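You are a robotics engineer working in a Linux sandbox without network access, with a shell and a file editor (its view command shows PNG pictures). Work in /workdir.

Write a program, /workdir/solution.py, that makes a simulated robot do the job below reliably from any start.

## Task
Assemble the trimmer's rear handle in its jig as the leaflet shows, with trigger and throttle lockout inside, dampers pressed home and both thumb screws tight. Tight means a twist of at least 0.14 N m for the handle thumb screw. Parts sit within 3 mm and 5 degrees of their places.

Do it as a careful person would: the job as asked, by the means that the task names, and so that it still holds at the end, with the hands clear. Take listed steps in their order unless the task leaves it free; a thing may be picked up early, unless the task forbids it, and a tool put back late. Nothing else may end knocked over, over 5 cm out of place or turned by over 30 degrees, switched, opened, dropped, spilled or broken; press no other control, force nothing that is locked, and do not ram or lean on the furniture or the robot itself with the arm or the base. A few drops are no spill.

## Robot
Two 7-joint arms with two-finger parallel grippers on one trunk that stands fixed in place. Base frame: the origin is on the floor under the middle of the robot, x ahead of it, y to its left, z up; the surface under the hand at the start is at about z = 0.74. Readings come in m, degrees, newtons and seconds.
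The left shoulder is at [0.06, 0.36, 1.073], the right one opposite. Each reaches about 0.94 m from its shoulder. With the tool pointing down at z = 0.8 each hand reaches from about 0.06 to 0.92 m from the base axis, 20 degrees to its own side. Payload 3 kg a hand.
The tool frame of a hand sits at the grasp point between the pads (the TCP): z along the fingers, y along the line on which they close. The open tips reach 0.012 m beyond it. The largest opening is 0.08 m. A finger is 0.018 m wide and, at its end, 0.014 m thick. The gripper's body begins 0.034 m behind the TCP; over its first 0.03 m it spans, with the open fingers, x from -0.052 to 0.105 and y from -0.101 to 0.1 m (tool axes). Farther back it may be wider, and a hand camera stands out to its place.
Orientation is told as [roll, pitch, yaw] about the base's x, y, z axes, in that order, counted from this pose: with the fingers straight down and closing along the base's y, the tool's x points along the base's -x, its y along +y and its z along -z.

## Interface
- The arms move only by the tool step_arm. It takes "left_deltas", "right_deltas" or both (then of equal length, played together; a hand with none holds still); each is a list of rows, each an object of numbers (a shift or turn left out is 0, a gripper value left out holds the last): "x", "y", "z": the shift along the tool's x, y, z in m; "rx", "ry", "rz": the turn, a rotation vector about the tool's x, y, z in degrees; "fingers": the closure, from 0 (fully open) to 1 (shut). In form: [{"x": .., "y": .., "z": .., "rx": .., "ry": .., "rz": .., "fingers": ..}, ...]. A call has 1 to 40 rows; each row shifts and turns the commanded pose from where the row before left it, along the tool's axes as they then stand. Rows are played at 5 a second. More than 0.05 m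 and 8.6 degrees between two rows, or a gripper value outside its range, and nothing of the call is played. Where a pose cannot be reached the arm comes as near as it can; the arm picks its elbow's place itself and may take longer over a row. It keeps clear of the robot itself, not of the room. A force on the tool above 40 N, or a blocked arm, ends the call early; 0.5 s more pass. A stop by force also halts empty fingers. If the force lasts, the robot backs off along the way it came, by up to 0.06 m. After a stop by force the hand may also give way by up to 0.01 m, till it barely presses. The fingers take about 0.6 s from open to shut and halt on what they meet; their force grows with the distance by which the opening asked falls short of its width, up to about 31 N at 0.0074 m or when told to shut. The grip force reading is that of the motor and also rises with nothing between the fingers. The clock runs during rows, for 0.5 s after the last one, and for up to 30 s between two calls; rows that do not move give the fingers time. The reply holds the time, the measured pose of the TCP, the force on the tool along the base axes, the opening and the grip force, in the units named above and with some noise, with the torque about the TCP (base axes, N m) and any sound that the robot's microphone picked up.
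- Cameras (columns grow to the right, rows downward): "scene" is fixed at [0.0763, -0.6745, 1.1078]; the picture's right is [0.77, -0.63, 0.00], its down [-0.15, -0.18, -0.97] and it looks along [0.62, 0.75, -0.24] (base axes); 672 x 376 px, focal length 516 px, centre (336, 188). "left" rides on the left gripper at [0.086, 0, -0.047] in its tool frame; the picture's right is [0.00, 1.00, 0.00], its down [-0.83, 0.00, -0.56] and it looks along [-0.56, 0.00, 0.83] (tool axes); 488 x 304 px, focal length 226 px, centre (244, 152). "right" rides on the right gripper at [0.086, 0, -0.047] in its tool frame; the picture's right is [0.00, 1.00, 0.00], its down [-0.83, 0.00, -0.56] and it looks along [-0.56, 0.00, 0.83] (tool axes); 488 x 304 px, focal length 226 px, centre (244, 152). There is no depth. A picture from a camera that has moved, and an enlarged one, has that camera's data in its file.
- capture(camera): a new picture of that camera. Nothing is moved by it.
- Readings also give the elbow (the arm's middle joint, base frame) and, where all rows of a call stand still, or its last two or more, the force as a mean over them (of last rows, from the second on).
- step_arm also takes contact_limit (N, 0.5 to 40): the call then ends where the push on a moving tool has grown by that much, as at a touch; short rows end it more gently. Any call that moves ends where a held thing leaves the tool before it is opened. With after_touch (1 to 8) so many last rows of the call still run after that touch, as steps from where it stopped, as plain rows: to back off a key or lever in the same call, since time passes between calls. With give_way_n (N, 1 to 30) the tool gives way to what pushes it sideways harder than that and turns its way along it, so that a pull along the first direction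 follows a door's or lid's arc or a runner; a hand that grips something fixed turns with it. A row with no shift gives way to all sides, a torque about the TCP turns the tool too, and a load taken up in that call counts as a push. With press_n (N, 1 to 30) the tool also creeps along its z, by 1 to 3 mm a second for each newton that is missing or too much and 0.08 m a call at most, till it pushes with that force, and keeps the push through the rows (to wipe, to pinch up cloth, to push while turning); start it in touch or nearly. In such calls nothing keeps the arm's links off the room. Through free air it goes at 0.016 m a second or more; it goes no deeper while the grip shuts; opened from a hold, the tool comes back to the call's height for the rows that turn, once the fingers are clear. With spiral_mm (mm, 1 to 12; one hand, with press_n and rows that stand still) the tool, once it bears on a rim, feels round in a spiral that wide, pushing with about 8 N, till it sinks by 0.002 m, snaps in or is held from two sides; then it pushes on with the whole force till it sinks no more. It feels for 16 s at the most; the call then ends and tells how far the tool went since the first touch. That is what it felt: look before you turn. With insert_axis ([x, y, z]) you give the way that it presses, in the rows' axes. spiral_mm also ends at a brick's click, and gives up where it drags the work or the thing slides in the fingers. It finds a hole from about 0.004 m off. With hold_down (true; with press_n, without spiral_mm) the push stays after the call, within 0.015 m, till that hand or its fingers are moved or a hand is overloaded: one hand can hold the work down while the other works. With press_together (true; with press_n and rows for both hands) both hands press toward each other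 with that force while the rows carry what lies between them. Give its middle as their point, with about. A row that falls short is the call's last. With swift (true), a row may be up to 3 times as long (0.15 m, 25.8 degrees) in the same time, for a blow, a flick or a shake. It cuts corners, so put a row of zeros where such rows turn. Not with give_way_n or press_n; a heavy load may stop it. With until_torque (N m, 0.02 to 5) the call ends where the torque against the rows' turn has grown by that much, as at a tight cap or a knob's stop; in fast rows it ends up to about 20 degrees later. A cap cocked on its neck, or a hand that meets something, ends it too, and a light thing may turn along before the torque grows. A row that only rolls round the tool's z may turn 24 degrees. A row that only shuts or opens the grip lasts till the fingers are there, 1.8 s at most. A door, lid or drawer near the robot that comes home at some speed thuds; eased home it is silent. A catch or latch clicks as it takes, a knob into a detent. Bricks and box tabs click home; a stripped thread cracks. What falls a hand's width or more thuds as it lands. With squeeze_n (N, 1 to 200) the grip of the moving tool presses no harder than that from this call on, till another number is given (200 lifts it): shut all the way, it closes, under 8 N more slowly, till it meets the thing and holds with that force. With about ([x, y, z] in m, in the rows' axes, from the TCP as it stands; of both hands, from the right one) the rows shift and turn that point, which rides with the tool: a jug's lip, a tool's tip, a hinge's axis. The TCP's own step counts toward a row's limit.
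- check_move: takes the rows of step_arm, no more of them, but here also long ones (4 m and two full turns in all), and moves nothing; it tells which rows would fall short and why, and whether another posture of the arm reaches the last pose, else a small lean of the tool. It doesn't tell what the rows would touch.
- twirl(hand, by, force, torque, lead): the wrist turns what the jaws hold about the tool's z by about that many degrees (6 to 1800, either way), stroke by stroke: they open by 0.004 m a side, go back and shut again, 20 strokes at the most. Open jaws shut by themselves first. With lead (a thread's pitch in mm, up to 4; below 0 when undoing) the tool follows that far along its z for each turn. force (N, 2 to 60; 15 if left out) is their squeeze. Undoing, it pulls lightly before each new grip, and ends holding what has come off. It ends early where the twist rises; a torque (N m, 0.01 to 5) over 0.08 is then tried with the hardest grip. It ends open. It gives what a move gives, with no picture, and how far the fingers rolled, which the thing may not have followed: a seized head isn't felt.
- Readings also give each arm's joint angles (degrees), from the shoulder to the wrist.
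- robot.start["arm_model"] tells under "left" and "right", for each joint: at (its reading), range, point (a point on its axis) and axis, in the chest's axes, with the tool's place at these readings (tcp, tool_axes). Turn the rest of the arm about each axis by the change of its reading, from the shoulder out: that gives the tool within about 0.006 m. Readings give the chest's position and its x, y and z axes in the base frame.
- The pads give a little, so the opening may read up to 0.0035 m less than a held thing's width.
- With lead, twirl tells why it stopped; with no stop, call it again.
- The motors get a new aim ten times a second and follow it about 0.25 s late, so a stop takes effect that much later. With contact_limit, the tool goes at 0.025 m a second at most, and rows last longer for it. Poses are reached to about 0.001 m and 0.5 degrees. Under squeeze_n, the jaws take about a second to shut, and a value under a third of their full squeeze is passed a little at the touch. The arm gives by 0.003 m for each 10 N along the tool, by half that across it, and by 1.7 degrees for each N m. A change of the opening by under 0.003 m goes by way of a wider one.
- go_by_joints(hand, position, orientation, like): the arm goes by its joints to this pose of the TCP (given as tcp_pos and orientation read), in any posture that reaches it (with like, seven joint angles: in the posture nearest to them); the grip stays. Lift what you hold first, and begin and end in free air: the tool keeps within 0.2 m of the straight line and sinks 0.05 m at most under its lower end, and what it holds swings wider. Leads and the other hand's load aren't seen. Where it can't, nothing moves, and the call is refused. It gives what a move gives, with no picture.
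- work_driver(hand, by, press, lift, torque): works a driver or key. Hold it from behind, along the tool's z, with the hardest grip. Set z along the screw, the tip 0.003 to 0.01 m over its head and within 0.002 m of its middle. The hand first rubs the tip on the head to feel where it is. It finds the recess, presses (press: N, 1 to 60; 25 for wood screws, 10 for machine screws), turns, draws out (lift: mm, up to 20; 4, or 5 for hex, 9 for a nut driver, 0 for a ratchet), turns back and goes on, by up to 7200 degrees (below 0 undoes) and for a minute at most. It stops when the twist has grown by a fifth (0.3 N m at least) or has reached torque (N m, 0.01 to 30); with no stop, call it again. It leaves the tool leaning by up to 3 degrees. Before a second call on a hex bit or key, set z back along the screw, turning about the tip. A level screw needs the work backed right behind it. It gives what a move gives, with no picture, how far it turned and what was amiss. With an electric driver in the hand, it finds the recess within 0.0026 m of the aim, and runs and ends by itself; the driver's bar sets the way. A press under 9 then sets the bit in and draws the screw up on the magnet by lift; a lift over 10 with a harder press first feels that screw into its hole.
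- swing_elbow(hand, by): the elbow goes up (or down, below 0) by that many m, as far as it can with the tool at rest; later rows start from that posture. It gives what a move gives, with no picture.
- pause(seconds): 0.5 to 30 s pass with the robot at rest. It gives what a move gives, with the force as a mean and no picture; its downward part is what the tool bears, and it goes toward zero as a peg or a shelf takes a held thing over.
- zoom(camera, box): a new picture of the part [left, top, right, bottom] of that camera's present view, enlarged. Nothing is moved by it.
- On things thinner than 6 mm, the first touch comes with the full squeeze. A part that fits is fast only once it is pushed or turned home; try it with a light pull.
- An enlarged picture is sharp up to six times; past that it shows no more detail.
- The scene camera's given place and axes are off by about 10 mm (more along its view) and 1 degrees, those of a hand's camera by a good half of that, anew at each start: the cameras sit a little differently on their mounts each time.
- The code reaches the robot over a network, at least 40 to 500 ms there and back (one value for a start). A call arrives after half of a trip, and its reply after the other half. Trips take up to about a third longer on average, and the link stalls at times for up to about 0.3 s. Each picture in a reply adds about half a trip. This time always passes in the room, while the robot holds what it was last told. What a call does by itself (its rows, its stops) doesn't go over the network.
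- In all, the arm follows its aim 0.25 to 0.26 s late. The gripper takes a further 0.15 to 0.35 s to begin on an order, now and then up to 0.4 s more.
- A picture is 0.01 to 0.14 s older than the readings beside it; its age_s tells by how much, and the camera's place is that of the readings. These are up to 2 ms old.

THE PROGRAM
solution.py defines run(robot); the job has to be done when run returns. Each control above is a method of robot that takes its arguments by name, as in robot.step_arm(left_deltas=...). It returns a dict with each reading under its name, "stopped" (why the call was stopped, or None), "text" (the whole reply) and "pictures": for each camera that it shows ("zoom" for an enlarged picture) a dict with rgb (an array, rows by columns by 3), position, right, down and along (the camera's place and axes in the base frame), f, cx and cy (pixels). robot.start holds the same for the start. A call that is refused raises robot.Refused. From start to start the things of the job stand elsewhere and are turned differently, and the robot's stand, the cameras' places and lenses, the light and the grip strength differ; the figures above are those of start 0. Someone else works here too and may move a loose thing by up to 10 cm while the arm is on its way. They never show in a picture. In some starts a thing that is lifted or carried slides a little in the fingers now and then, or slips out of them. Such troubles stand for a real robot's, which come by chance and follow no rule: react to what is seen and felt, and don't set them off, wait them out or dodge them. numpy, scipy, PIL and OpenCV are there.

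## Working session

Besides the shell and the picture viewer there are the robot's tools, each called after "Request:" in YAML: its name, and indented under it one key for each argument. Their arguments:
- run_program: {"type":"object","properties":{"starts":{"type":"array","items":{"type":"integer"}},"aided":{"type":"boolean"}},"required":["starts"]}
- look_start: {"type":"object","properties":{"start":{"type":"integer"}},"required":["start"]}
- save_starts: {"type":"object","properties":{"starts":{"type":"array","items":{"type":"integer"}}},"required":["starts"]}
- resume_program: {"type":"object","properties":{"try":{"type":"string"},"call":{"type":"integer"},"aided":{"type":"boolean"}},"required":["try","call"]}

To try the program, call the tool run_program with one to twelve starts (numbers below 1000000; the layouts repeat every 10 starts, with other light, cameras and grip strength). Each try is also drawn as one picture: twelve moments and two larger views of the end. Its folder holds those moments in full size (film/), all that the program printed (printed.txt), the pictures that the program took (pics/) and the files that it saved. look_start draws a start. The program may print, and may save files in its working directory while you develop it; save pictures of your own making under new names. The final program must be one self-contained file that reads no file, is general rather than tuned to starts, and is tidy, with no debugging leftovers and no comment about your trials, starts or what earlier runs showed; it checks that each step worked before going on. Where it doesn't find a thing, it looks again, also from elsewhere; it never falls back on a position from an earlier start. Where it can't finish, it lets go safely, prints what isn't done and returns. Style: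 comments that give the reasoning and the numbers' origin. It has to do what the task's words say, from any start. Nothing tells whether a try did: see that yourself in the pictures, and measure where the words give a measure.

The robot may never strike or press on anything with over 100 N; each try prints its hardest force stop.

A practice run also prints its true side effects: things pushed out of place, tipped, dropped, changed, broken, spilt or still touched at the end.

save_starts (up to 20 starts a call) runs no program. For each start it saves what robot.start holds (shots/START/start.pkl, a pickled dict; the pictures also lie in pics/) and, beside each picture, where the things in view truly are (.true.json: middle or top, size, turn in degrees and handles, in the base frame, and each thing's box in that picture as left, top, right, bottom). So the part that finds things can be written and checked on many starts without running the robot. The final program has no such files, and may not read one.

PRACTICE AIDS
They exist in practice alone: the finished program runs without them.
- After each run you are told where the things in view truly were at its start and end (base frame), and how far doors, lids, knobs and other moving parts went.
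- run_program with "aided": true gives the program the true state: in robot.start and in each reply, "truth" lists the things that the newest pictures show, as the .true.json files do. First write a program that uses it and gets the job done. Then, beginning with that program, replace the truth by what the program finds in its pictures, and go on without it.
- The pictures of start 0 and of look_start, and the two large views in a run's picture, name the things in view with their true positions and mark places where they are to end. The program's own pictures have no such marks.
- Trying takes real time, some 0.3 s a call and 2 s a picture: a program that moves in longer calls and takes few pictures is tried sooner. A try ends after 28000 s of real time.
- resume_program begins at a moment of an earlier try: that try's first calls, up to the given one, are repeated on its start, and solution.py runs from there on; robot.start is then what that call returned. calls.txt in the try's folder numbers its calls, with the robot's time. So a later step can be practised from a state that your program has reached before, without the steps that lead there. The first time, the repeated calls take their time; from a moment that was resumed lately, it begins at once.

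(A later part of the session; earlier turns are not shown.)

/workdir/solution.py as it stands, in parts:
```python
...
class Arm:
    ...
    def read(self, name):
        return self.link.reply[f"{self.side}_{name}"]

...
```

```bash
cd /workdir; cat src/f_bench.py; cat dev/build.sh; cat dev/mk_drop.sh; ls dev
```

```text
# ---------------------------------------------------------------- the bench and what lies on it

PLAIN, FAINT = 0.55, 0.4  # scores of a part that is seen for sure, and of the least that is worth a try


def wall_top(points):
    """Which silhouette points of the lower shell lie on its wall's top, away from gaps and shadows."""
    return (points[:, 2] > WALL - 0.1) & ~in_gap(points)


class Part:
    """A part, and where it was last seen or held."""

    def __init__(self, kind, pose, lost=False):
        self.kind, self.pose = kind, pose
        self.guise = FALLEN_SCREW if kind is SCREW else kind  # what is looked for once it is lost
        self.lost = lost  # it is no longer there
        self.upright = True  # it stands squarely on the table, the board or its seat
        self.seat, self.done = None, False  # its seat in the jig's frame once it is there; whether that is checked
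        self.failed = []  # grips that haven't worked on it

    @property
    def points(self):
        return carry(self.pose, self.kind.points)

    @property
    def middle(self):
        return carry(self.pose, self.kind.solid.middle)

    def mask(self, view):
        return self.kind.solid.mask(view, inv(view.camera) @ self.pose)


class Bench:
    # Where each camera looks straight down, so that the views together cover all that the arms reach.
    SCAN = {"right": [(680, -420), (820, -280), (680, -120)], "left": [(680, 310), (820, 170), (680, 40)]}

    def __init__(self, arms):
        self.arms, self.jig, self.parts = arms, None, []
        self.footprints, self.strangeness = Heights(), []
        self.others = self.bare = None

    @property
    def table(self):
        return self.jig[2, 3] - BOARD

    @property
    def known(self):
        return [part for part in self.parts if not part.lost]

    def use(self, arm):
        for other in self.arms:
            if other is not arm:
                other.park()

    def arms_by_distance(self, point):
        return sorted(self.arms, key=lambda arm: np.linalg.norm(arm.shoulder - point))

    def scan(self, shift=0, times=2):
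        """Wide views straight down on the whole bench."""
        views = []
        for arm in reversed(self.arms):
            self.use(arm)
            own = []
            for x, y in self.SCAN[arm.side]:
                arm.travel(eye_on(np.array([x - abs(shift), y + shift, TABLE]), 180, 34, 330), opening=80)
                own.append(arm.look_wide(times))
            if arm.table_colour is None:
                # Bare table is most of what lies in front of the robot.
                spots = np.array([(x, y, TABLE) for x in range(600, 930, 5) for y in range(-450, 200, 5)])
                arm.table_colour = np.median(np.vstack([
                    sample(View.joined(view.tiles), view.project(spots))[view.contains(view.project(spots)), :2]
                    for view in own]), 0)
            views += own
        return views

    @staticmethod
    def find_jig(views):
        """The two shells have one outline; the lower one has the brass nuts."""
        rings = np.vstack([np.c_[circle(4.5, x, y), np.full(32, WALL)] for x, y in INSERTS])
        found = []
        for view in views:
            for score, pose in detect(LOWER_SHELL, view, TABLE + BOARD):
                pose, _ = refine(LOWER_SHELL, [view], pose, 10, (8, 8, 1, 0.01, 0.01, 8))
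                brass = np.nan_to_num(sample(view.likeness("brass"), view.project(carry(pose, rings)))).mean()
                note('jig?', score, brass, as_six(pose))
                if brass > 0.5:
                    found.append((score + brass, pose))
        if not found:
            raise Trouble("the lower shell isn't seen")
        return max(found, key=first)[1]

    def calibrate(self, arm, jig):
        """Looks at both ends of the lower shell from several sides, and fits the camera's mount and the
        jig's pose at once. The first arm to do so fixes the jig's pose."""
        self.use(arm)
        corners = carry(jig, LOWER_SHELL.solid.vertices)
        views = []
        for end, turn, pitch in ((1, 180, 34), (-1, 170, 10), (1, 130, 4), (-1, 70, 10), (1, 10, 4), (-1, -50, 16)):
            point = carry(jig, (-5 + 65 * end, -5, WALL))
            arm.travel(arm.viewpoint(point, turn, pitch, 190), opening=80)
            views.append(arm.look(corners[np.linalg.norm(corners - point, axis=1) < 110], 0))
        # Two more from opposite sides, with the shell as near as a held part will be.
        for turn in (90, -90):
            pose = hand(*carry(jig, (0, -45, PIN_TOP + 20)), yaw_of(jig) + turn)
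            if arm.reaches(pose):
                arm.travel(pose)
                views.append(arm.look(carry(jig, [(0, -45, WALL)]), 45))
        arm.offset = np.mean([view.offset for view in views], 0)

        def solve(jig, mount, reach, height):
            def in_cameras(x):
                return [inv(view.nominal @ mount @ nudge(x[:6])) @ jig @ frame(*x[6:]) for view in views]

            # The task gives the mount's error as some 6 mm and 0.6 degrees.
            x, share = fit(LOWER_SHELL, views, in_cameras, (6, 6, 8, 1, 1, 1, 10, 10, height, 3), reach, wall_top)
            note('calibrated', arm.side, as_six(mount @ nudge(x[:6])), as_six(jig @ frame(*x[6:])), share)
            if share < 0.3:
                raise Trouble("the lower shell doesn't fit its pictures")
            return jig @ frame(*x[6:]), mount @ nudge(x[:6])

        jig, mount = solve(jig, np.eye(4), 20, 3)
        if self.jig is None:
            self.jig, arm.mount = solve(self.touch_board(arm, jig), mount, 4, 0.05)
        else:
            _, arm.mount = solve(self.jig, mount, 4, 0.05)
        arm.calibrated = True

    @staticmethod
    def touch_board(arm, jig):
        """Pictures from above hardly tell a higher board from a lower camera; a touch through the shell's
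        window does. Returns the jig's pose at the height that was felt."""
        touch = min((hand(*carry(jig, (0, -12, 12)), yaw_of(jig) + turn) for turn in (90, -90)),
                    key=lambda pose: abs(arm.twist(pose)))
        sunk = arm.feel(touch)
        if abs(sunk) > 8:
            raise Trouble("the jig's board isn't felt where it is seen")
        return raised(jig, -sunk)

    def survey(self, shift):
        """Finds the jig, calibrates the cameras on it, and finds the parts."""
        views = self.scan(shift)
        jig = self.find_jig(views)
        for arm in self.arms_by_distance(jig[:3, 3]):
            if not arm.calibrated:
                self.calibrate(arm, jig if self.jig is None else self.jig)
        # Of two parts that look alike the larger or plainer one comes first, and can't be found twice.
        self.parts = []
        for kind in (UPPER_SHELL, LOCKOUT, TRIGGER, SWITCH, GUIDE, DAMPER, SCREW, SPRING):
            count = sum(kind is other for other, _ in STEPS)
            found = self.candidates(kind, views)[:count]
            self.parts += [Part(kind, pose) for pose in found]
            self.parts += [Part(kind, self.jig, lost=True) for _ in range(count - len(found))]
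        self.map_bench(views)

    def conceal(self, views):
        """Marks in the views the known things, each under the colour of what it might be taken for."""
        for view in views:
            jig = inv(view.camera) @ self.jig
            masks = {"dark grey": LOWER_SHELL.solid.mask(view, jig), "yellow": NUTS.mask(view, jig)}
            for part in self.known:
                masks[part.guise.colour] = masks.get(part.guise.colour, 0) | part.mask(view)
            view.explained = {colour: cv2.dilate(mask, np.ones((5, 5))) > 0 for colour, mask in masks.items()}
        return views

    def search(self, part):
        """Finds a lost part: round where it last was, then all over the bench."""
        kind, last = part.kind, np.r_[part.middle[:2], self.table + 15]
        arm = self.arms_by_distance(last)[0]
        times = 4 if kind is SPRING else 2  # its turns show only when it is much enlarged

        def nearby():
            self.use(arm)
            for turn, pitch in ((180, 34), (70, 16)):
                arm.travel(arm.viewpoint(last, turn, pitch, 240), opening=80)
                yield arm.look_wide(times)

        tried = []
        for look in (nearby, lambda: self.scan(0, times), lambda: self.scan(50, times)):
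            views = list(look())
            points = [carry(pose, kind.solid.middle) for pose in self.candidates(kind, views)[:2]]
            for point in points + self.strays(part.guise, self.conceal(views), last) + [last]:
                if all(np.linalg.norm(point - other) > 4 + 0.2 * kind.solid.radius for other, _, _ in tried):
                    tried.append((point, *self.locate(part, point)))
                    if tried[-1][1] > PLAIN:
                        break
            _, score, pose = max(tried, key=operator.itemgetter(1))
            if score > PLAIN:
                break
        if score < FAINT:
            raise Missing(f"the {kind.name} is nowhere to be seen")
        self.settle(part, pose)
        self.map_bench(views)

    def strays(self, kind, views, last):
        """The places where the views agree on a patch of the part's colour that nothing known explains,
        a little over the table or the jig. Those near its last place and on bare ground count most."""
        ground = np.mgrid[480:1000:2.5, -700:600:2.5].reshape(2, -1).T
        ground = ground[Heights(self.others).at(ground) < self.table + TALLEST + 1]
        ground = np.c_[ground, Heights().stamp(JIG, self.jig).at(ground).clip(self.table, self.jig[2, 3])]
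        rises = np.array([5, 9, 13, 18, 24, 31, 39])
        spots, seen = ground[:, None] + rises[:, None] * (0, 0, 1), []
        for view in views:
            scale = view.scale(view.on_level(view.centre, self.table))
            likeness = cv2.GaussianBlur(np.nan_to_num(view.likeness(kind.colour)), (0, 0), 0.35 * kind.solid.radius * scale)
            likeness[view.fingers()] = np.nan
            seen.append(np.vstack([sample(likeness, view.project(some), np.nan) for some in np.array_split(spots, 4)]))
        scores = (np.nansum(seen, 0) / np.maximum(np.isfinite(seen).sum(0), 2) + np.nan_to_num(np.fmin.reduce(seen))) / 2
        weights = (0.6 + 0.4 * Heights(self.bare).at(ground)) * (0.6 + 0.4 * np.exp(-np.linalg.norm(ground - last, axis=1) / 200))
        scores *= weights[:, None] * (1 - rises / 400)
        points = []
        while scores.max() > 0.12 and len(points) < 4:
            points.append(spots[np.unravel_index(scores.argmax(), scores.shape)])
            note('  stray', points[-1], scores.max())
            scores[np.linalg.norm(ground[:, :2] - points[-1][:2], axis=1) < kind.solid.radius + 8] = 0
        return points

    def look_round(self, arm, point, radius, sides=((150, 34), (140, 0), (30, 0))):
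        """Close views of a place: straight down, and aslant from two sides."""
        self.use(arm)
        corners, views = point + radius * np.vstack([np.eye(3), -np.eye(3)]), []
        for turn, pitch in sides:
            arm.travel(arm.viewpoint(point, turn, pitch, 160 + radius / 2), opening=80)
            views.append(arm.look(corners))
        return views

    def locate(self, part, point):
        """Looks closely for the lost part near the point; returns how well it is seen, and its pose."""
        kind, heights = part.guise, self.heights()
        views = self.conceal(self.look_round(self.arms_by_distance(point)[0], point, 1.3 * kind.solid.radius + 8))
        score, pose = recognise(kind, views, point, heights)
        if kind is SPRING and (score < PLAIN or lean_of(pose) < 15):  # if it stands, its turns hardly show
            level = heights.at(circle(COIL, *point[:2])).min()
            for _, guess in detect_spring(views[0], level):
                standing, contrast = spring_from_above(views[:1], guess)
                if contrast > 0.3 and np.linalg.norm(guess[:2, 3] - point[:2]) < 15:
                    score, pose = 1.0, standing
        note('  located', kind.name, score, *(() if pose is None else (carry(pose, kind.solid.middle), 'lean', lean_of(pose), 'yaw', yaw_of(pose))))
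        return score, pose

    def settle(self, part, pose):
        """Takes up the pose in which a lost part is seen."""
        kind, heights = part.kind, self.heights()
        if kind.reversible or kind is SCREW:
            # The way up can't be seen. Most likely it has toppled once, about a line that has stayed as it was.
            pose = max(pose, kind.overturned(pose), key=lambda one: 3 * one[2, 2] + (
                one[:3, 2] @ part.pose[:3, 2] if kind.round else np.trace(one[:3, :3].T @ part.pose[:3, :3])))
        in_hole = min(np.linalg.norm(carry(inv(self.jig), pose[:3, 3]) - (x, y, WALL)) for x, y in INSERTS) < 6
        if kind is SCREW and not in_hole and pose[2, 3] < heights.at(circle(3, *pose[:2, 3])).min() - 6:
            pose = kind.overturned(pose)  # only the knob is seen; the shank can't be in the ground
        level = eased(pose, kind.solid.middle, 180)
        levels = {UPPER_SHELL: [-BOARD, WALL], SCREW: [WALL if in_hole else -BOARD]}.get(kind, [-BOARD, 0, FLOOR])
        drop = min((level[2, 3] - self.jig[2, 3] - z for z in levels), key=abs)
        part.upright = bool(lean_of(pose) < (2.5 if kind is UPPER_SHELL else 5 if kind.flat else 10) and abs(drop) < 2.5)
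        part.pose, part.lost = raised(level, -drop) if part.upright else pose, False
        note('  settled', kind.name, part.upright, part.middle, lean_of(part.pose), drop)

    def candidates(self, kind, views):
        """Poses in which the views show a further part of this kind on the table, the likeliest first."""
        found = []
        for view in views:
            explained = JIG.mask(view, inv(view.camera) @ self.jig)
            for part in self.known:
                explained |= part.mask(view)
            for score, pose in detect(kind, view, self.table):
                if explained[kind.solid.mask(view, inv(view.camera) @ pose) > 0].mean() < 0.4:
                    found.append((score, pose, view))
        found.sort(key=lambda item: -item[0])
        places = []
        while found:
            score, pose, view = found[0]
            middle, close = carry(pose, kind.solid.middle), 6 + 0.3 * kind.solid.radius
            near = [np.linalg.norm(carry(other, kind.solid.middle) - middle) < close for _, other, _ in found]
            found = [item for item, same in zip(found, near) if not same]
            if self.on_bare_table(kind, pose, view):
                if kind is not SPRING:
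                    pose = refine(kind, [view], pose, 4, (3, 3, 0.01, 0.01, 0.01, 6))[0]
                places.append((score + 0.1 * min(sum(near) - 1, 2), pose))
        places.sort(key=lambda place: -place[0])
        note(kind.name, [(round(float(s), 2), *p[:2, 3].round().astype(int).tolist(), round(yaw_of(p))) for s, p in places[:4]])
        return [pose for score, pose in places if score > (0.75 if kind is SPRING else 0.5)]

    @staticmethod
    def on_bare_table(kind, pose, view):
        """Whether there is table round the part, as there isn't round the leaflet's drawings."""
        size = view.scale(pose[:3, 3])
        distance = cv2.distanceTransform(1 - kind.solid.mask(view, inv(view.camera) @ pose), cv2.DIST_L2, 3)
        around = (distance > 5 * size) & (distance < 15 * size) & ~view.fingers()
        a, b, _ = view.colours()
        return around.any() and (np.hypot(a, b)[around] < 0.15).mean() > 0.3

    def map_bench(self, views):
        """Notes where the table is bare, and how high the things that aren't parts may stand."""
        cells = np.stack(np.meshgrid(*[np.arange(0, n, 2.0) for n in Heights.SHAPE], indexing="ij"), -1)
        spots = np.dstack([cells + Heights.CORNER + 0.5, np.full(cells.shape[:2], self.table + 3)])
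        for view in views:
            a, b, light = view.colours()
            picture = np.where(view.fingers(), np.nan, np.maximum(np.hypot(a, b) / 0.13, -light / 0.9))
            self.strangeness.append(sample(picture.astype(np.float32), view.project(spots), np.nan))
        strange = np.fmin.reduce(self.strangeness)  # table seen from one side is table
        self.footprints.stamp(JIG, self.jig)
        for part in self.known:
            self.footprints.stamp(part.kind.solid, part.pose)
        known = cv2.dilate(self.footprints.grid[::2, ::2], np.ones((9, 9))) > 0
        taken = cv2.morphologyEx(((strange > 1) & ~known).astype(np.uint8), cv2.MORPH_OPEN, np.ones((2, 2)))
        taken = cv2.morphologyEx(taken, cv2.MORPH_CLOSE, np.ones((9, 9))) > 0
        x = spots[..., 0]
        on_bench = carry(inv(self.jig), spots)[..., 1] > -FRONT
        bare = ~taken & (np.isfinite(strange) | known) & on_bench
        # Behind the last bare spot of each strip stands the leaflet.
        back = np.maximum(np.where(bare, x, 0).max(0), self.jig[0, 3] + 120)
        heights = np.zeros(x.shape)
        count, labels = cv2.connectedComponents((taken & on_bench & (x < back)).astype(np.uint8))
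        for thing in (labels == label for label in range(1, count)):
            size = sorted(cv2.minAreaRect(2 * np.argwhere(thing).astype(np.float32))[1])
            heights[thing] = BLOCK[2] if np.allclose(size, BLOCK[:2], atol=14) else TALLEST
        heights, self.bare = (np.kron(grid, np.ones((2, 2))).astype(np.float32) for grid in (self.table + heights, bare))
        self.others = np.maximum(heights, leaflet_from(back.repeat(2)), dtype=np.float32)
        for arm in self.arms:
            arm.room = Heights(self.others)

    def heights(self, without=None):
        heights = Heights(self.others).stamp(JIG, self.jig)
        for part in self.known:
            if part is not without:
                heights.stamp(part.kind.solid, part.pose)
                if part.kind is SPRING and part.seat is not None:  # it has play on its pin, and turns at a touch
                    heights.stamp(disc(8.5, 0, 0, SPRING_TOP), part.pose)
        return heights

    def rests(self, part, heights):
        """Upright poses at a few spots, well apart, with bare table all round for the part and the fingers."""
        solid = part.kind.solid
        free = ((self.bare > 0) & (heights.grid < self.table + 1)).astype(np.uint8)
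        room = Heights(cv2.distanceTransform(free, cv2.DIST_L2, 5))
        spots = np.mgrid[560:860:10, -450:400:10].reshape(2, -1).T
        spots = spots[room.at(spots) > min(solid.radius + 25, 65)]
        # In easy reach, but back from the table's edge, and on the way from the part to the jig.
        order = (np.maximum(spots[:, 0] - 700, 3 * (700 - spots[:, 0])) + 0.3 * np.linalg.norm(spots - part.middle[:2], axis=1)
                 + 0.5 * np.linalg.norm(spots - self.jig[:2, 3], axis=1)).argsort()
        chosen = []
        for spot in spots[order]:
            if all(np.linalg.norm(spot - other) > 55 for other in chosen):
                chosen.append(spot)
        poses = [frame(*spot, self.table, yaw_of(self.jig) + yaw) @ frame(*-solid.middle[:2])
                 for spot in chosen[:12] for yaw in range(0, 360, 30)]
        return [pose for pose in poses if room.at(carry(pose, solid.vertices)).min() >= 12]

    def look_at_jig(self, arm):
        """Looks down on the jig. The lower shell has a millimetre of play in it, so it is measured anew."""
        self.use(arm)
        arm.travel(arm.viewpoint(carry(self.jig, (0, 0, WALL)), 165, 34, 180), opening=80)
        view = arm.look(carry(self.jig, LOWER_SHELL.solid.vertices))
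        pose, share = refine(LOWER_SHELL, [view], self.jig, 3, (2, 2, 0.01, 0.01, 0.01, 1), trusted=wall_top,
                             heights=self.heights())
        note('  shell', as_six(pose), share, 'change', as_six(inv(self.jig) @ pose))
        if share > 0.5:
            self.jig = pose
        return view
#!/bin/sh
cd /workdir; cat src/[a-z]_*.py > solution.py
for f in "$@"; do cat dev/$f.py >> solution.py; done
python3 -m py_compile solution.py && wc -l solution.py
#!/bin/sh
# mk_drop.sh "kinds" "modes" seed
/workdir/dev/build.sh rec drop; echo "_KINDS='$1'.split(','); _MODES='$2'.split(','); _SEED=${3:-0}; _TIMES=${4:-1}; TRIES=4*_TIMES+8" >> /workdir/solution.py
cd /workdir; dev/py -c "exec(open(\"/workdir/solution.py\").read())"
V7.pkl
ba.py
ba2.py
base.py
build.sh
cal.py
cal7.npy
calls.py
d.sh
drop.py
e1.py
e2.py
e3.py
e4.py
e5.py
e6.py
e7.py
e8.py
e9.py
edit.py
geo.py
lib.py
lifts.py
meta_tmp.pkl
mk_drop.sh
n.sh
o1.py
o2.py
o3.py
o4.py
o5.py
py
rec.py
remeta.py
rs.py
s2.py
s3.py
s4.py
s5.py
s6.py
shape.py
sheet.py
show.py
slips.py
sweep.npy
t1.py
t10.py
t11.py
t12.py
t13.py
t14.py
t15.py
t16.py
t17.py
t18.py
t19.py
t2.py
t20.py
t21.py
t22.py
t23.py
t24.py
t25.py
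t26.py
t3.py
t30.py
t31.py
t32.py
t33.py
t34.py
t35.py
t36.py
t4.py
t5.py
t6.py
t7.py
t8.py
t9.py
truth.py
yawgrip.py
```

```bash
cd /workdir; cat src/c_vision.py; cat dev/rec.py; cat dev/drop.py
```

```text
# ---------------------------------------------------------------- seeing
# Colours are told by log(red / green) and log(blue / green), less those of the table in the same
# picture; that takes out exposure, shadow and the camera's colour cast. Each class is a score of
# those two and of the log brightness, with the scores at which it begins and at which it is sure.

COLOURS = {
    "blue": (lambda a, b, light: b - a, 0.7, 1.3),
    "red": (lambda a, b, light: a, 0.22, 0.6),
    "yellow": (lambda a, b, light: -b - np.maximum(a, -3 * a - 0.3), 0.12, 0.5),
    "brass": (lambda a, b, light: np.exp(light) * (0.35 - b), 0.15, 0.5),
    "grey": (lambda a, b, light: np.minimum(b, 1.2 - b), 0.04, 0.3),
    "dark grey": (lambda a, b, light: np.minimum(b.clip(-0.1, 0.5), 2 - 2 * b) - 0.5 * light, 0.1, 0.75),
    "hole": (lambda a, b, light: -light, 0.6, 2.2),
}


# The hand camera's pose in the tool's frame, from the told places of its pictures.
CAMERA = frame(85.85, 0, -47.4, 0, -34.22) @ frame(yaw=90)


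def chroma(rgb):
    logs = np.log(cv2.GaussianBlur(rgb.astype(np.float32), (0, 0), 0.7) + 4)
    return np.dstack([logs[..., 0] - logs[..., 1], logs[..., 2] - logs[..., 1], logs.mean(2)])


def stripes(light, scale):
    """How plainly each place is striped at the spring's pitch of 2 mm (a little less when seen aslant).
    The coil mirrors what is round it, so it has no colour of its own."""
    small = cv2.resize(light, None, fx=4 / scale, fy=4 / scale, interpolation=cv2.INTER_AREA)
    fine = (small - cv2.GaussianBlur(small, (0, 0), 3)).clip(-0.05, 0.05)  # cut, so that one hard edge doesn't count
    u, v = np.mgrid[-20:21, -20:21] / 4
    energy = 0
    for angle in np.radians(np.arange(0, 180, 12)):
        along, across = u * math.cos(angle) + v * math.sin(angle), v * math.cos(angle) - u * math.sin(angle)
        window = np.exp(-(along / 2.2) ** 2 / 2 - across ** 2 / 2)
        waves = [(window / window.sum() * wave(2 * np.pi * along / 1.8)).astype(np.float32) for wave in (np.cos, np.sin)]
        energy = np.maximum(energy, np.hypot(*[cv2.filter2D(fine, -1, wave) for wave in waves]))
    return (cv2.resize(energy, light.shape[::-1]) - 0.008) / 0.012


class Lens:
    """A pinhole: picture size, focal length and centre."""

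    def __init__(self, shape, f, centre):
        self.shape, self.f, self.centre = shape, f, np.asarray(centre, float)

    def pixels(self, points):
        return self.centre + self.f * points[..., :2] / np.maximum(points[..., 2:], 1.0)

    def contains(self, pixels):
        return ((pixels >= 0) & (pixels <= np.array(self.shape[::-1]) - 1)).all(-1)


class View(Lens):
    """A hand camera's picture (one, or a square of tiles) and the pose it was taken from."""

    def __init__(self, arm, boxes):
        self.boxes = [[int(edge) for edge in box] for box in boxes]
        tiles = [arm.link.call("zoom", camera=arm.side, box=box)["pictures"]["zoom"] for box in self.boxes]
        told = tiles[0]
        self.tiles = [chroma(tile["rgb"]) for tile in tiles]
        super().__init__(self.joined(self.tiles).shape[:2], told["f"], (told["cx"] - 0.5, told["cy"] - 0.5))
        self.arm, self.opening, self.told = arm, arm.opening, np.eye(4)
        axes = np.array([told["right"], told["down"], told["along"]], float).T
        self.told[:3, :3] = Rotation.from_matrix(axes).as_matrix()
        self.told[:3, 3] = 1000 * np.asarray(told["position"])
        self.offset = self.told[:3, 3] - carry(arm.pose, CAMERA[:3, 3])
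        self.relative = self.hidden = None
        self.explained = {}  # by colour, where things of that colour are known to be

    @staticmethod
    def joined(tiles):
        n = math.isqrt(len(tiles))
        return np.vstack([np.hstack(tiles[k:k + n]) for k in range(0, n * n, n)])

    @property
    def nominal(self):
        return frame(*-self.arm.offset) @ self.told

    @property
    def camera(self):
        return self.nominal @ self.arm.mount

    @property
    def tool(self):
        return self.nominal @ inv(CAMERA)

    def project(self, points):
        return self.pixels(carry(inv(self.camera), points))

    def on_level(self, pixel, z):
        camera = self.camera
        ray = camera[:3, :3] @ np.r_[(np.asarray(pixel) - self.centre) / self.f, 1]
        return camera[:3, 3] + ray * (z - camera[2, 3]) / min(ray[2], -0.05)

    def colours(self):
        """Both chromas and the brightness against the table's; each tile has its own exposure."""
        if self.relative is None:
            tiles = []
            for tile in self.tiles:
                few = tile[::4, ::4].reshape(-1, 3)
                table = few[np.abs(few[:, :2] - self.arm.table_colour).max(1) < 0.13]
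                plenty = len(table) > 0.15 * len(few)
                level = np.median(table, 0) if plenty else np.r_[self.arm.table_colour, np.percentile(few[:, 2], 75)]
                tiles.append(tile - level.astype(np.float32))
            self.relative = self.joined(tiles)
        return cv2.split(self.relative)

    def fingers(self):
        """Where the fingers are in the picture, with a margin that is wide until the camera is calibrated."""
        margin = 0.8 if self.arm.calibrated else 12
        if self.hidden is None or self.hidden[0] != margin:
            bodies = [prism(box(-9.5 - margin, 9.5 + margin, *sorted([side * (self.opening / 2 - margin), side * (
                self.opening / 2 + thick + margin)])), -30, end + margin)
                for side in (-1, 1) for thick, end in ((15.5, 12), (22, -7))]
            self.hidden = margin, Solid(*bodies).mask(self, inv(self.camera) @ self.tool) > 0
        return self.hidden[1]

    def likeness(self, colour):
        """From 0 to 1, how much each pixel is of that colour; NaN behind the fingers and where it is explained."""
        a, b, light = self.colours()
        if colour == "striped":
            picture = stripes(light, self.scale(self.on_level(self.centre, TABLE + 15)))
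        elif colour == "black":  # darker than the shells, whose brightness is taken from the picture if it can be
            shell = light[self.explained["dark grey"]]
            picture = ((np.median(shell) if len(shell) > 0.1 * light.size else -0.8) - light - 0.15) / 0.6
        else:
            score, low, high = COLOURS[colour]
            picture = (score(a, b, light) - low) / (high - low)
        picture = picture.clip(0, 1).astype(np.float32)
        picture[self.fingers() | self.explained.get(colour, False)] = np.nan
        return picture

    def scale(self, point):
        return self.f / max(20.0, carry(inv(self.camera), point)[2])


def find_edges(likeness, pixels, normals, reach):
    """Along each normal, the offset of the steepest fall in likeness, and its height (NaN if hidden)."""
    offsets = np.arange(-reach - 2, reach + 3.0)
    profile = sample(likeness, pixels[:, None] + offsets[:, None] * normals[:, None], np.nan)
    fall = (profile[:, :-4] + profile[:, 1:-3] - profile[:, 3:-1] - profile[:, 4:]) / 2
    hidden = np.isnan(fall[:, reach])
    fall = np.nan_to_num(fall)
    k = np.clip(np.argmax(fall * (1 - 0.4 * (offsets[2:-2] / reach) ** 2), 1), 1, 2 * reach - 1)
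    before, peak, after = (fall[np.arange(len(k)), k + j] for j in (-1, 0, 1))
    fine = np.clip(0.5 * (before - after) / np.minimum(before - 2 * peak + after, -1e-6), -1, 1)
    return k - reach + fine, np.where(hidden, np.nan, peak)


def fit(kind, views, in_cameras, spread, reach, trusted=None, heights=None):
    """Moves the part's silhouette onto the edges of its colour.

    in_cameras(x) gives the part's pose in each view's camera; x starts at zero and is expected within
    spread. reach is the first search range in mm. Points that aren't trusted, or that the heights hide,
    are left out. Returns x and the share of the silhouette that then lies on an edge in the worst view.
    """
    # Further unknowns, in pixels: each picture's own shift (0.002 of its focal length, for what the
    # calibration leaves), and last how far a colour's edge lies outside the true one.
    n = len(spread)
    prior = 1 / np.r_[spread, np.repeat([0.002 * view.f for view in views], 2), 0.5] ** 2
    x, steps = np.zeros(len(prior)), 0.01 * np.eye(n)
    looks = [(k, view, solid, view.likeness(colour)) for k, view in enumerate(views) for solid, colour in kind.looks]
    for halvings in (0, 0.5, 1, 2, 3, 4, 9, 9):
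        poses, shifted = in_cameras(x[:n]), [in_cameras(x[:n] + step) for step in steps]
        slopes, misses, ranges, owners, looked = [], [], [], [], np.zeros(len(views))
        for k, view, solid, likeness in looks:
            pose, own = poses[k], slice(n + 2 * k, n + 2 * k + 2)
            points, normals = solid.silhouette(view, pose, int(65 * solid.radius ** 0.5))
            keep = trusted(points) if trusted else np.ones(len(points), bool)
            if heights:
                keep &= heights.in_sight(carry(view.camera @ pose, points), view.camera[:3, 3])
            points, normals = points[keep], normals[keep]
            if not len(points):
                continue
            pixels, seen = view.pixels(carry(pose, points)), carry(pose, points)
            span = int(np.clip(max(reach / 2 ** halvings, 0.5) * view.f / np.median(seen[:, 2]), 3, 60))
            offset, height = find_edges(likeness, pixels + x[own] + x[-1] * normals, normals, span)
            looked[k] += np.isfinite(height).sum()
            good = height > 0.25
            moved = np.stack([view.pixels(carry(other[k], points)) - pixels for other in shifted], 1) / 0.01
            slope = np.zeros((len(points), len(x)))
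            slope[:, :n], slope[:, own], slope[:, -1] = (moved * normals[:, None]).sum(2), normals, 1
            slopes.append(slope[good])
            misses.append(offset[good])
            ranges.append(np.full(good.sum(), span))
            owners += [k] * good.sum()
        if sum(map(len, misses)) < 20:
            return x[:n], 0.0
        slopes, misses, ranges = np.vstack(slopes), np.concatenate(misses), np.concatenate(ranges)
        change = np.zeros(len(x))
        for _ in range(5):
            # Neighbouring points err together, so some twenty of them count as one.
            weights = 0.05 / (0.2 * ranges) ** 2 / (1 + ((misses - slopes @ change) / (0.45 * ranges)) ** 2) ** 2
            weights *= (ranges / 3) ** 1.5
            weighted = slopes.T * weights
            change = np.linalg.solve(weighted @ slopes + np.diag(prior), weighted @ misses - prior * x)
        x += change
    fitting = np.bincount(owners, np.abs(misses - slopes @ change) < 0.6 * ranges, len(views))
    return x[:n], (fitting / np.maximum(looked, 1))[looked >= 0.1 * looked.max()].min()


class Patch(Lens):
    """A cut-out of a likeness round a point, shrunk to so many px over the solid's radius, in which the
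    solid's silhouettes are tried up to roam mm off."""

    def __init__(self, solid, view, likeness, point, roam, size=28):
        self.solid, self.view, self.to_camera, self.pixel = solid, view, inv(view.camera), view.project(point)
        scale = min(view.scale(point), size / solid.radius)
        self.shrink, self.roam = scale / view.scale(point), int(roam * scale) + 1
        half = int(1.45 * solid.radius * scale) + 5
        warp = np.c_[self.shrink * np.eye(2), half + self.roam - self.shrink * self.pixel]
        self.patch = np.nan_to_num(cv2.warpAffine(likeness, warp, (2 * (half + self.roam) + 1,) * 2, borderValue=np.nan), nan=0.3)
        super().__init__((2 * half + 1,) * 2, view.f * self.shrink, (view.centre - self.pixel) * self.shrink + half)

    def places(self, spots):
        """Where in a response the solid has its middle at these spots."""
        return (self.view.project(spots) - self.pixel) * self.shrink + self.roam

    def correlate(self, template):
        return cv2.matchTemplate(self.patch, template.astype(np.float32), cv2.TM_CCORR)

    def response(self, pose):
        """For each shift of the silhouette, the likeness inside it less that around it."""
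        inside = self.solid.mask(self, self.to_camera @ pose)
        around = cv2.dilate(inside, np.ones((3, 3)), iterations=3) - inside
        return self.correlate(inside / max(1, inside.sum()) - around / max(1, around.sum()))


class CoilPatch(Patch):
    """The spring has no outline to speak of, so its turns are matched: a wave that winds round the coil."""
    TURN, ALONG = np.mgrid[0:2 * np.pi:0.05, 0.4:17.8:0.2].reshape(2, -1)
    OUTWARD = np.c_[np.cos(TURN), np.sin(TURN), 0 * TURN]
    SURFACE = COIL * OUTWARD + np.outer(ALONG, (0, 0, 1))
    WAVE = np.exp(1j * (2 * np.pi * ALONG / PITCH - TURN))

    def __init__(self, view, point, roam):
        light, scale = view.colours()[2], view.scale(point)
        fine = (light - cv2.GaussianBlur(light, (0, 0), 0.6 * scale)) * ~view.fingers()
        fine /= np.sqrt(cv2.GaussianBlur(fine ** 2, (0, 0), scale) + 0.02 ** 2)
        super().__init__(SPRING.solid, view, fine, point, roam, 50)

    def response(self, pose):
        """For each shift, the wave's strength in the picture, scaled to match a silhouette's response."""
        pose = self.to_camera @ pose
        points = carry(pose, self.SURFACE)
        facing = np.maximum(-(points * (self.OUTWARD @ pose[:3, :3].T)).sum(1) / np.linalg.norm(points, axis=1), 0) ** 2
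        cells = np.ravel_multi_index(self.pixels(points).round().astype(int).T[::-1], self.shape, mode="clip")
        templates = [np.bincount(cells, wave * facing, np.prod(self.shape)).reshape(self.shape) for wave in (self.WAVE.real, self.WAVE.imag)]
        return 2.5 * np.hypot(*map(self.correlate, templates)) / (facing.sum() + 300)


def detect_spring(view, level):
    """The spring's sides mirror the table, so it is found by its top: a grey ring round a dark bore."""
    spacing, top = 0.7, level + SPRING_TOP
    x, y = view.on_level(view.centre, top)[:2]
    extent = min(400, (view.camera[2, 3] - top) * 1.2 * view.shape[1] / 2 / view.f)
    steps = np.arange(-extent, extent, spacing)
    spots = np.stack(np.broadcast_arrays(x + steps[np.abs(steps) < 260, None], y + steps, top), -1)
    a, b, light = view.colours()
    pixels = view.project(spots)
    grey, light = sample(np.where(view.fingers(), 0, np.minimum(b - a, 0.5)), pixels), sample(light, pixels)
    distance = np.hypot(*np.mgrid[-14:15, -14:15]) * spacing

    def mean(picture, inner, outer):
        kernel = ((distance >= inner) & (distance < outer)).astype(np.float32)
        return cv2.filter2D(picture, -1, kernel / kernel.sum())

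    # Against table or wood the ring stands out by being grey, against the shell by being light.
    ring_light, ring_grey = mean(light, 4, 5.2), mean(grey, 4, 5.2)
    standing_out = np.maximum(ring_grey - np.abs(mean(grey, 7.5, 9.8)),
                              np.minimum(ring_grey, 0.3 * (ring_light - mean(light, 7.5, 9.8))))
    score = np.minimum(ring_light - mean(light, 0, 3), standing_out / 0.2)
    peaks = np.argwhere((score > 0.3) & (score == cv2.dilate(score, np.ones((15, 15)))))
    return [(min(1.0, 0.3 + score[i, j] / 2), frame(*spots[i, j, :2], level)) for i, j in peaks]


def detect(kind, view, level):
    """Every place in a wide view where the part may stand on that level, as (score, pose)."""
    if kind is SPRING:
        return detect_spring(view, level)
    likeness = view.likeness(kind.colour)
    blobs = cv2.morphologyEx((likeness > 0.5).astype(np.uint8), cv2.MORPH_CLOSE, np.ones((3, 3)))
    _, _, stats, centres = cv2.connectedComponentsWithStats(blobs)
    solid, found = kind.solid, []
    turns = [frame(yaw=yaw) @ frame(*-solid.middle) for yaw in ([0] if kind.round else range(0, 360, 10))]
    for (_, _, width, height, area), pixel in zip(stats[1:], centres[1:]):
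        point = view.on_level(pixel, level + solid.middle[2])
        scale = view.scale(point)
        if 0.12 < area / (np.pi * (solid.radius * scale) ** 2) < 2.5:
            roam = max(0.4 * solid.radius, max(width, height) / scale / 2 - 0.8 * solid.radius)
            patch = Patch(solid, view, likeness, point, roam)
            (_, score, _, at), turn = max(((cv2.minMaxLoc(patch.response(frame(*point) @ turn)), turn) for turn in turns),
                                          key=lambda tried: tried[0][1])
            if score > 0.45:
                found.append((score, frame(*view.on_level(pixel + (np.array(at) - patch.roam) / patch.shrink, point[2])) @ turn))
    return found


def refine(kind, views, pose, reach=6.0, spread=(5, 5, 1, 0.01, 0.01, 10), axes=np.eye(4), **options):
    """The part's pose fitted to the views, and the share of its silhouette that fits. spread is how
    far the pose may be off along and about these axes, through the part's middle."""
    centre = axes.copy()
    centre[:3, 3] = carry(pose, kind.solid.middle)
    cameras = [inv(view.camera) @ centre for view in views]
    rest = inv(centre) @ pose
    x, share = fit(kind, views, lambda x: [camera @ nudge(x) @ rest for camera in cameras], spread, reach, **options)
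    return centre @ nudge(x) @ rest, share


@functools.cache
def attitudes(kind):
    """Poses with the part's middle at the origin, some 18 degrees apart, for every way that it can lie.
    The upper shell is too wide to topple; it and the spring's turns need finer steps."""
    step, most = {UPPER_SHELL: (8, 16), SPRING: (6, 90)}.get(kind, (18, 90 if kind.reversible or kind.round else 180))
    return [frame(yaw=heading, pitch=lean) @ frame(yaw=spin) @ frame(*-kind.solid.middle)
            for lean in range(0, most + 1, step)
            for heading in np.linspace(0, 360, max(1, round(360 / step * math.sin(math.radians(lean)))), False)
            for spin in range(0, 1 if kind.round else 360, step)]


def recognise(kind, views, point, heights):
    """The pose that best explains close views from several sides, however the part lies near the point,
    and how well it does. The attitudes that suit the first view are tried at every spot of a grid, and the
    best are refined."""
    solid, roam = kind.solid, 8 + 0.5 * kind.solid.radius
    spots = point + np.mgrid[-12:13, -12:13, -12:13].reshape(3, -1).T * roam / 12
    spots = spots[(spots[:, 2] > heights.grid.min() + 3) & (spots[:, 2] < heights.grid.min() + 65)]
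    patches = [CoilPatch(view, point, 1.3 * roam) if kind is SPRING
               else Patch(solid, view, view.likeness(kind.colour), point, 1.3 * roam, 20) for view in views]
    places = [patch.places(spots) for patch in patches]
    starts = []
    for attitude in sorted(attitudes(kind), key=lambda one: -patches[0].response(frame(*point) @ one).max())[:300]:
        scores = sum(sample(patch.response(frame(*point) @ attitude), at) for patch, at in zip(patches, places))
        starts.append((scores.max() / len(views), frame(*spots[scores.argmax()]) @ attitude))
    if kind is SPRING:
        return max(starts, key=first)
    fits = []
    for _, pose in sorted(starts, key=first)[-8:]:
        pose, share = refine(kind, views, pose, 3 + 0.06 * solid.radius, (5, 5, 5, 15, 15, 15), heights=heights)
        score = np.mean([Patch(solid, view, view.likeness(kind.colour), carry(pose, solid.middle), 0).response(pose).max()
                         for view in views])
        corners = carry(pose, solid.vertices)
        if corners[:, 2].min() > heights.grid.min() - 3:
            fits.append(((share + score) / 2, pose))
    return max(fits, key=first, default=(0.0, None))


def spring_from_above(views, pose):
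    """The upright spring's pose from pictures straight down its bore, and how plainly they show it. Its
    top turn mirrors the ceiling as a white ring; its yaw puts the upper leg's sides and end on edges."""
    steps, yaws = np.arange(-140, 141) / 10, np.arange(0, 360, 0.5)
    spots = carry(pose, np.stack(np.broadcast_arrays(steps, steps[:, None], SPRING_TOP), -1))
    radius = np.hypot(*np.mgrid[-60:61, -60:61]) / 10
    inside, ring, outside = (((radius > COIL + a) & (radius < COIL + b)).astype(np.float32)
                             for a, b in ((-1.1, -0.6), (-0.4, 0.4), (0.6, 1.1)))
    kernel = ring / ring.sum() - (inside / inside.sum() + outside / outside.sum()) / 2
    # For each of the three edges, a row of points just on the leg and one just beside it.
    along, across = np.linspace(3.2, LEG - 0.3, 8), np.linspace(-0.35, 0.35, 8)
    rows = [[np.broadcast_arrays(COIL + side * (WIRE + off), along) for off in (-0.25, 0.25)] for side in (-1, 1)]
    rows = np.moveaxis(rows + [[np.broadcast_arrays(COIL + across, LEG + off) for off in (-0.3, 0.3)]], 2, -1)
    rows = np.array([rows @ frame(yaw=yaw)[:2, :2].T for yaw in yaws])
    centres, contrasts, evidence = [], [], np.zeros(len(yaws))
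    for view in views:
        picture = cv2.GaussianBlur(sample(np.dstack(view.colours()), view.project(spots)), (0, 0), 1)
        _, contrast, _, at = cv2.minMaxLoc(cv2.filter2D(picture[..., 1:].sum(2), -1, kernel)[80:-80, 80:-80])
        centres.append(steps[np.add(at, 80)])
        contrasts.append(contrast)
        on, beside = np.moveaxis(sample(picture, 10 * (rows + centres[-1] - steps[0])).mean(3) * (2, 2, 1), 2, 0)
        evidence += np.log(0.04 + np.linalg.norm(on - beside, axis=2)).sum(1)
    return pose @ frame(*np.mean(centres, 0), 0, yaws[np.argmax(evidence)]), min(contrasts)


def edge_directions(view, scale):
    """Each pixel's edge direction as a doubled angle, which a change of light or background leaves alone."""
    picture = cv2.GaussianBlur(np.dstack(view.colours()), (0, 0), max(0.7, 0.1 * scale))
    dy, dx = np.gradient(picture * np.float32(scale), axis=(0, 1))
    energy = (dx * dx + dy * dy).sum(2) + 0.3 ** 2  # an edge counts from a contrast of 30 % per mm on
    return np.dstack([(dx * dx - dy * dy).sum(2), 2 * (dx * dy).sum(2)]) / energy[..., None]


def slide(kind, before, after, held):
    """Compares two pictures of a part in the fingers: its shift in mm, and how well it matches unshifted."""
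    pose = inv(before.camera) @ before.tool @ held
    scale = before.scale(before.tool[:3, 3])
    roam = int(6 * scale)
    inside = cv2.dilate(kind.solid.mask(before, pose), np.ones((int(scale) | 1,) * 2)) * ~before.fingers()
    old = edge_directions(before, scale) * inside[..., None]
    new = np.pad(edge_directions(after, scale), ((roam, roam), (roam, roam), (0, 0)))
    scores = cv2.matchTemplate(new, old, cv2.TM_CCORR) / (old * old).sum()
    return (np.array(cv2.minMaxLoc(scores)[3]) - roam) / scale, scores[roam, roam], scores.max()


# ---- development only: records every reply, view and fit
import pickle as _pk, time as _tm, traceback as _tb, sys as _sys
_run=run; _VIEWS=[]; _FITS=[]; _JOB=[]; _REC=[]
class _Rec:
    def __init__(s,robot): s._r=robot; s.start=robot.start; s.Refused=robot.Refused; s.log=[]
    def __getattr__(s,name):
        def f(**k):
            try: r=getattr(s._r,name)(**k)
            except s._r.Refused as e: s.log.append((name,k,str(e))); raise
            s.log.append((name,k,r)); return r
        return f
_vi=View.__init__
def _vinit(s,arm,tiles):
    _vi(s,arm,tiles); s.id=len(_VIEWS); n=len(_REC[0].log)
    _VIEWS.append((arm.side,list(range(n-len(tiles),n)),_sys._getframe(1 if _sys._getframe(1).f_code.co_name[:4]!='look' else 2).f_code.co_name))
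View.__init__=_vinit
_refine=refine
_recog=recognise
def recognise(kind,views,guess,heights):
    n=len(_FITS); out=_recog(kind,views,guess,heights); del _FITS[n:]
    _FITS.append((kind.name,[v.id for v in views],guess,(),{"parts":[(p.kind.name,p.pose,p.lost) for p in _JOB[0].bench.parts]},out[::-1],"recognise")); return out
def refine(kind,views,pose,*a,**k):
    out=_refine(kind,views,pose,*a,**k)
    _FITS.append((kind.name,[v.id for v in views],pose,a,{},out,_sys._getframe(1).f_code.co_name)); return out
_ji=Job.__init__
def _jinit(s,robot): _ji(s,robot); _JOB.append(s)
Job.__init__=_jinit
def _meta():
    j=_JOB[0]
    return dict(views=_VIEWS,fits=_FITS,jig=j.bench.jig,offsets={a.side:a.offset for a in j.arms},arms={a.side:(a.mount,None,a.table_colour) for a in j.arms},parts=[(p.kind.name,p.pose,p.seat) for p in j.bench.parts],others=j.bench.others,bare=j.bench.bare)
def run(robot):
    rec=_Rec(robot); _REC.append(rec); t=_tm.process_time()
    try: _run(rec)
    except Exception as e: print(repr(e)); note(_tb.format_exc())
    print('calls',len(rec.log),'cpu',round(_tm.process_time()-t,1))
    for n,k,r in rec.log:
        if isinstance(r,dict):
            if n!='zoom': r['pictures']={}
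            for p in r.get('pictures',{}).values(): p['rgb']=cv2.imencode('.png',p['rgb'])[1]
    _pk.dump((robot.start,rec.log),open('log.pkl','wb')); _pk.dump(_meta(),open('meta.pkl','wb'))
    open('notes.txt','w').write('\n'.join(_NOTES)+'\n')
_NOTES=[]
def note(*things):
    def s(t):
        if isinstance(t,np.ndarray): return '['+' '.join(f'{v:.2f}'.rstrip('0').rstrip('.') for v in t.ravel())+']'
        if isinstance(t,(float,np.floating)): return f'{t:.2f}'
        return str(t)
    _NOTES.append(f'{len(_REC[0].log):3d} '+' '.join(map(s,things)))


# ---- development only: lets parts fall on purpose, to practise the recovery
import random as _rnd
_bring=Job.bring; _DROPS={}
def bring(self,goal,height):
    hold=self.hold; kind=hold.part.kind; arm=hold.arm
    rng=_rnd.Random(int(1e4*self.link.robot.start['left_tcp_pos'][0])+sum(_DROPS.values())+100*_SEED)
    if _DROPS.get(id(hold.part),0)<_TIMES and kind.name in _KINDS and hold.upright:
        _DROPS[id(hold.part)]=_DROPS.get(id(hold.part),0)+1
        mode=rng.choice(_MODES)
        arm.move(raised(arm.pose,24),step=6)
        load=carry(hold.pose,kind.solid.vertices)
        if mode=='lie':
            rest=self.bench.rests(hold.part,self.bench.heights(hold.part))[0]
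            p=pitch_of(arm.pose)
            opts=[hand(*rest[:2,3],TABLE+(48 if kind is not SCREW else 55),yaw,p+55 if p<15 else p-50) for yaw in range(0,360,20)]
            arm.travel(rng.choice([o for o in opts if arm.reaches(o) and arm.stretch(o)<690]),load)
            rows=[{'fingers':0.4}]
        elif mode=='way':
            rows=arm.rows(arm.route(raised(hold.tool_for(goal),height+15),load),22.5)
            k=rng.randrange(min(len(rows)-1,max(2,len(rows)//3)),len(rows)); arm.play(rows[:max(0,k-39)]); rows=rows[max(0,k-39):k+1]; rows[-2]['fingers']=0.2
        else:
            arm.travel(frame(rng.uniform(-8,8),rng.uniform(-8,8),height+rng.uniform(0,15))@hold.tool_for(goal),load); rows=[{'fingers':0.4}]
        arm.play(rows); note('DROPPED',kind.name,mode); arm.play([{'fingers':1.0},{'z':0.}])
    _bring(self,goal,height)
Job.bring=bring
_open=Job.open_steps
def open_steps(self): return [k for k in _open(self) if _TIMES==1 or STEPS[k][0].name in _KINDS or STEPS[k][0].name+'-' in _KINDS]
Job.open_steps=open_steps
```

```bash
cd /workdir; dev/build.sh rec; dev/py -c "exec(open('/workdir/solution.py').read())"; nproc; ls runs | tail -5
```

```text
1976 solution.py
2
020_start0
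021_start0
021_start3
022_start0
022_start3
```

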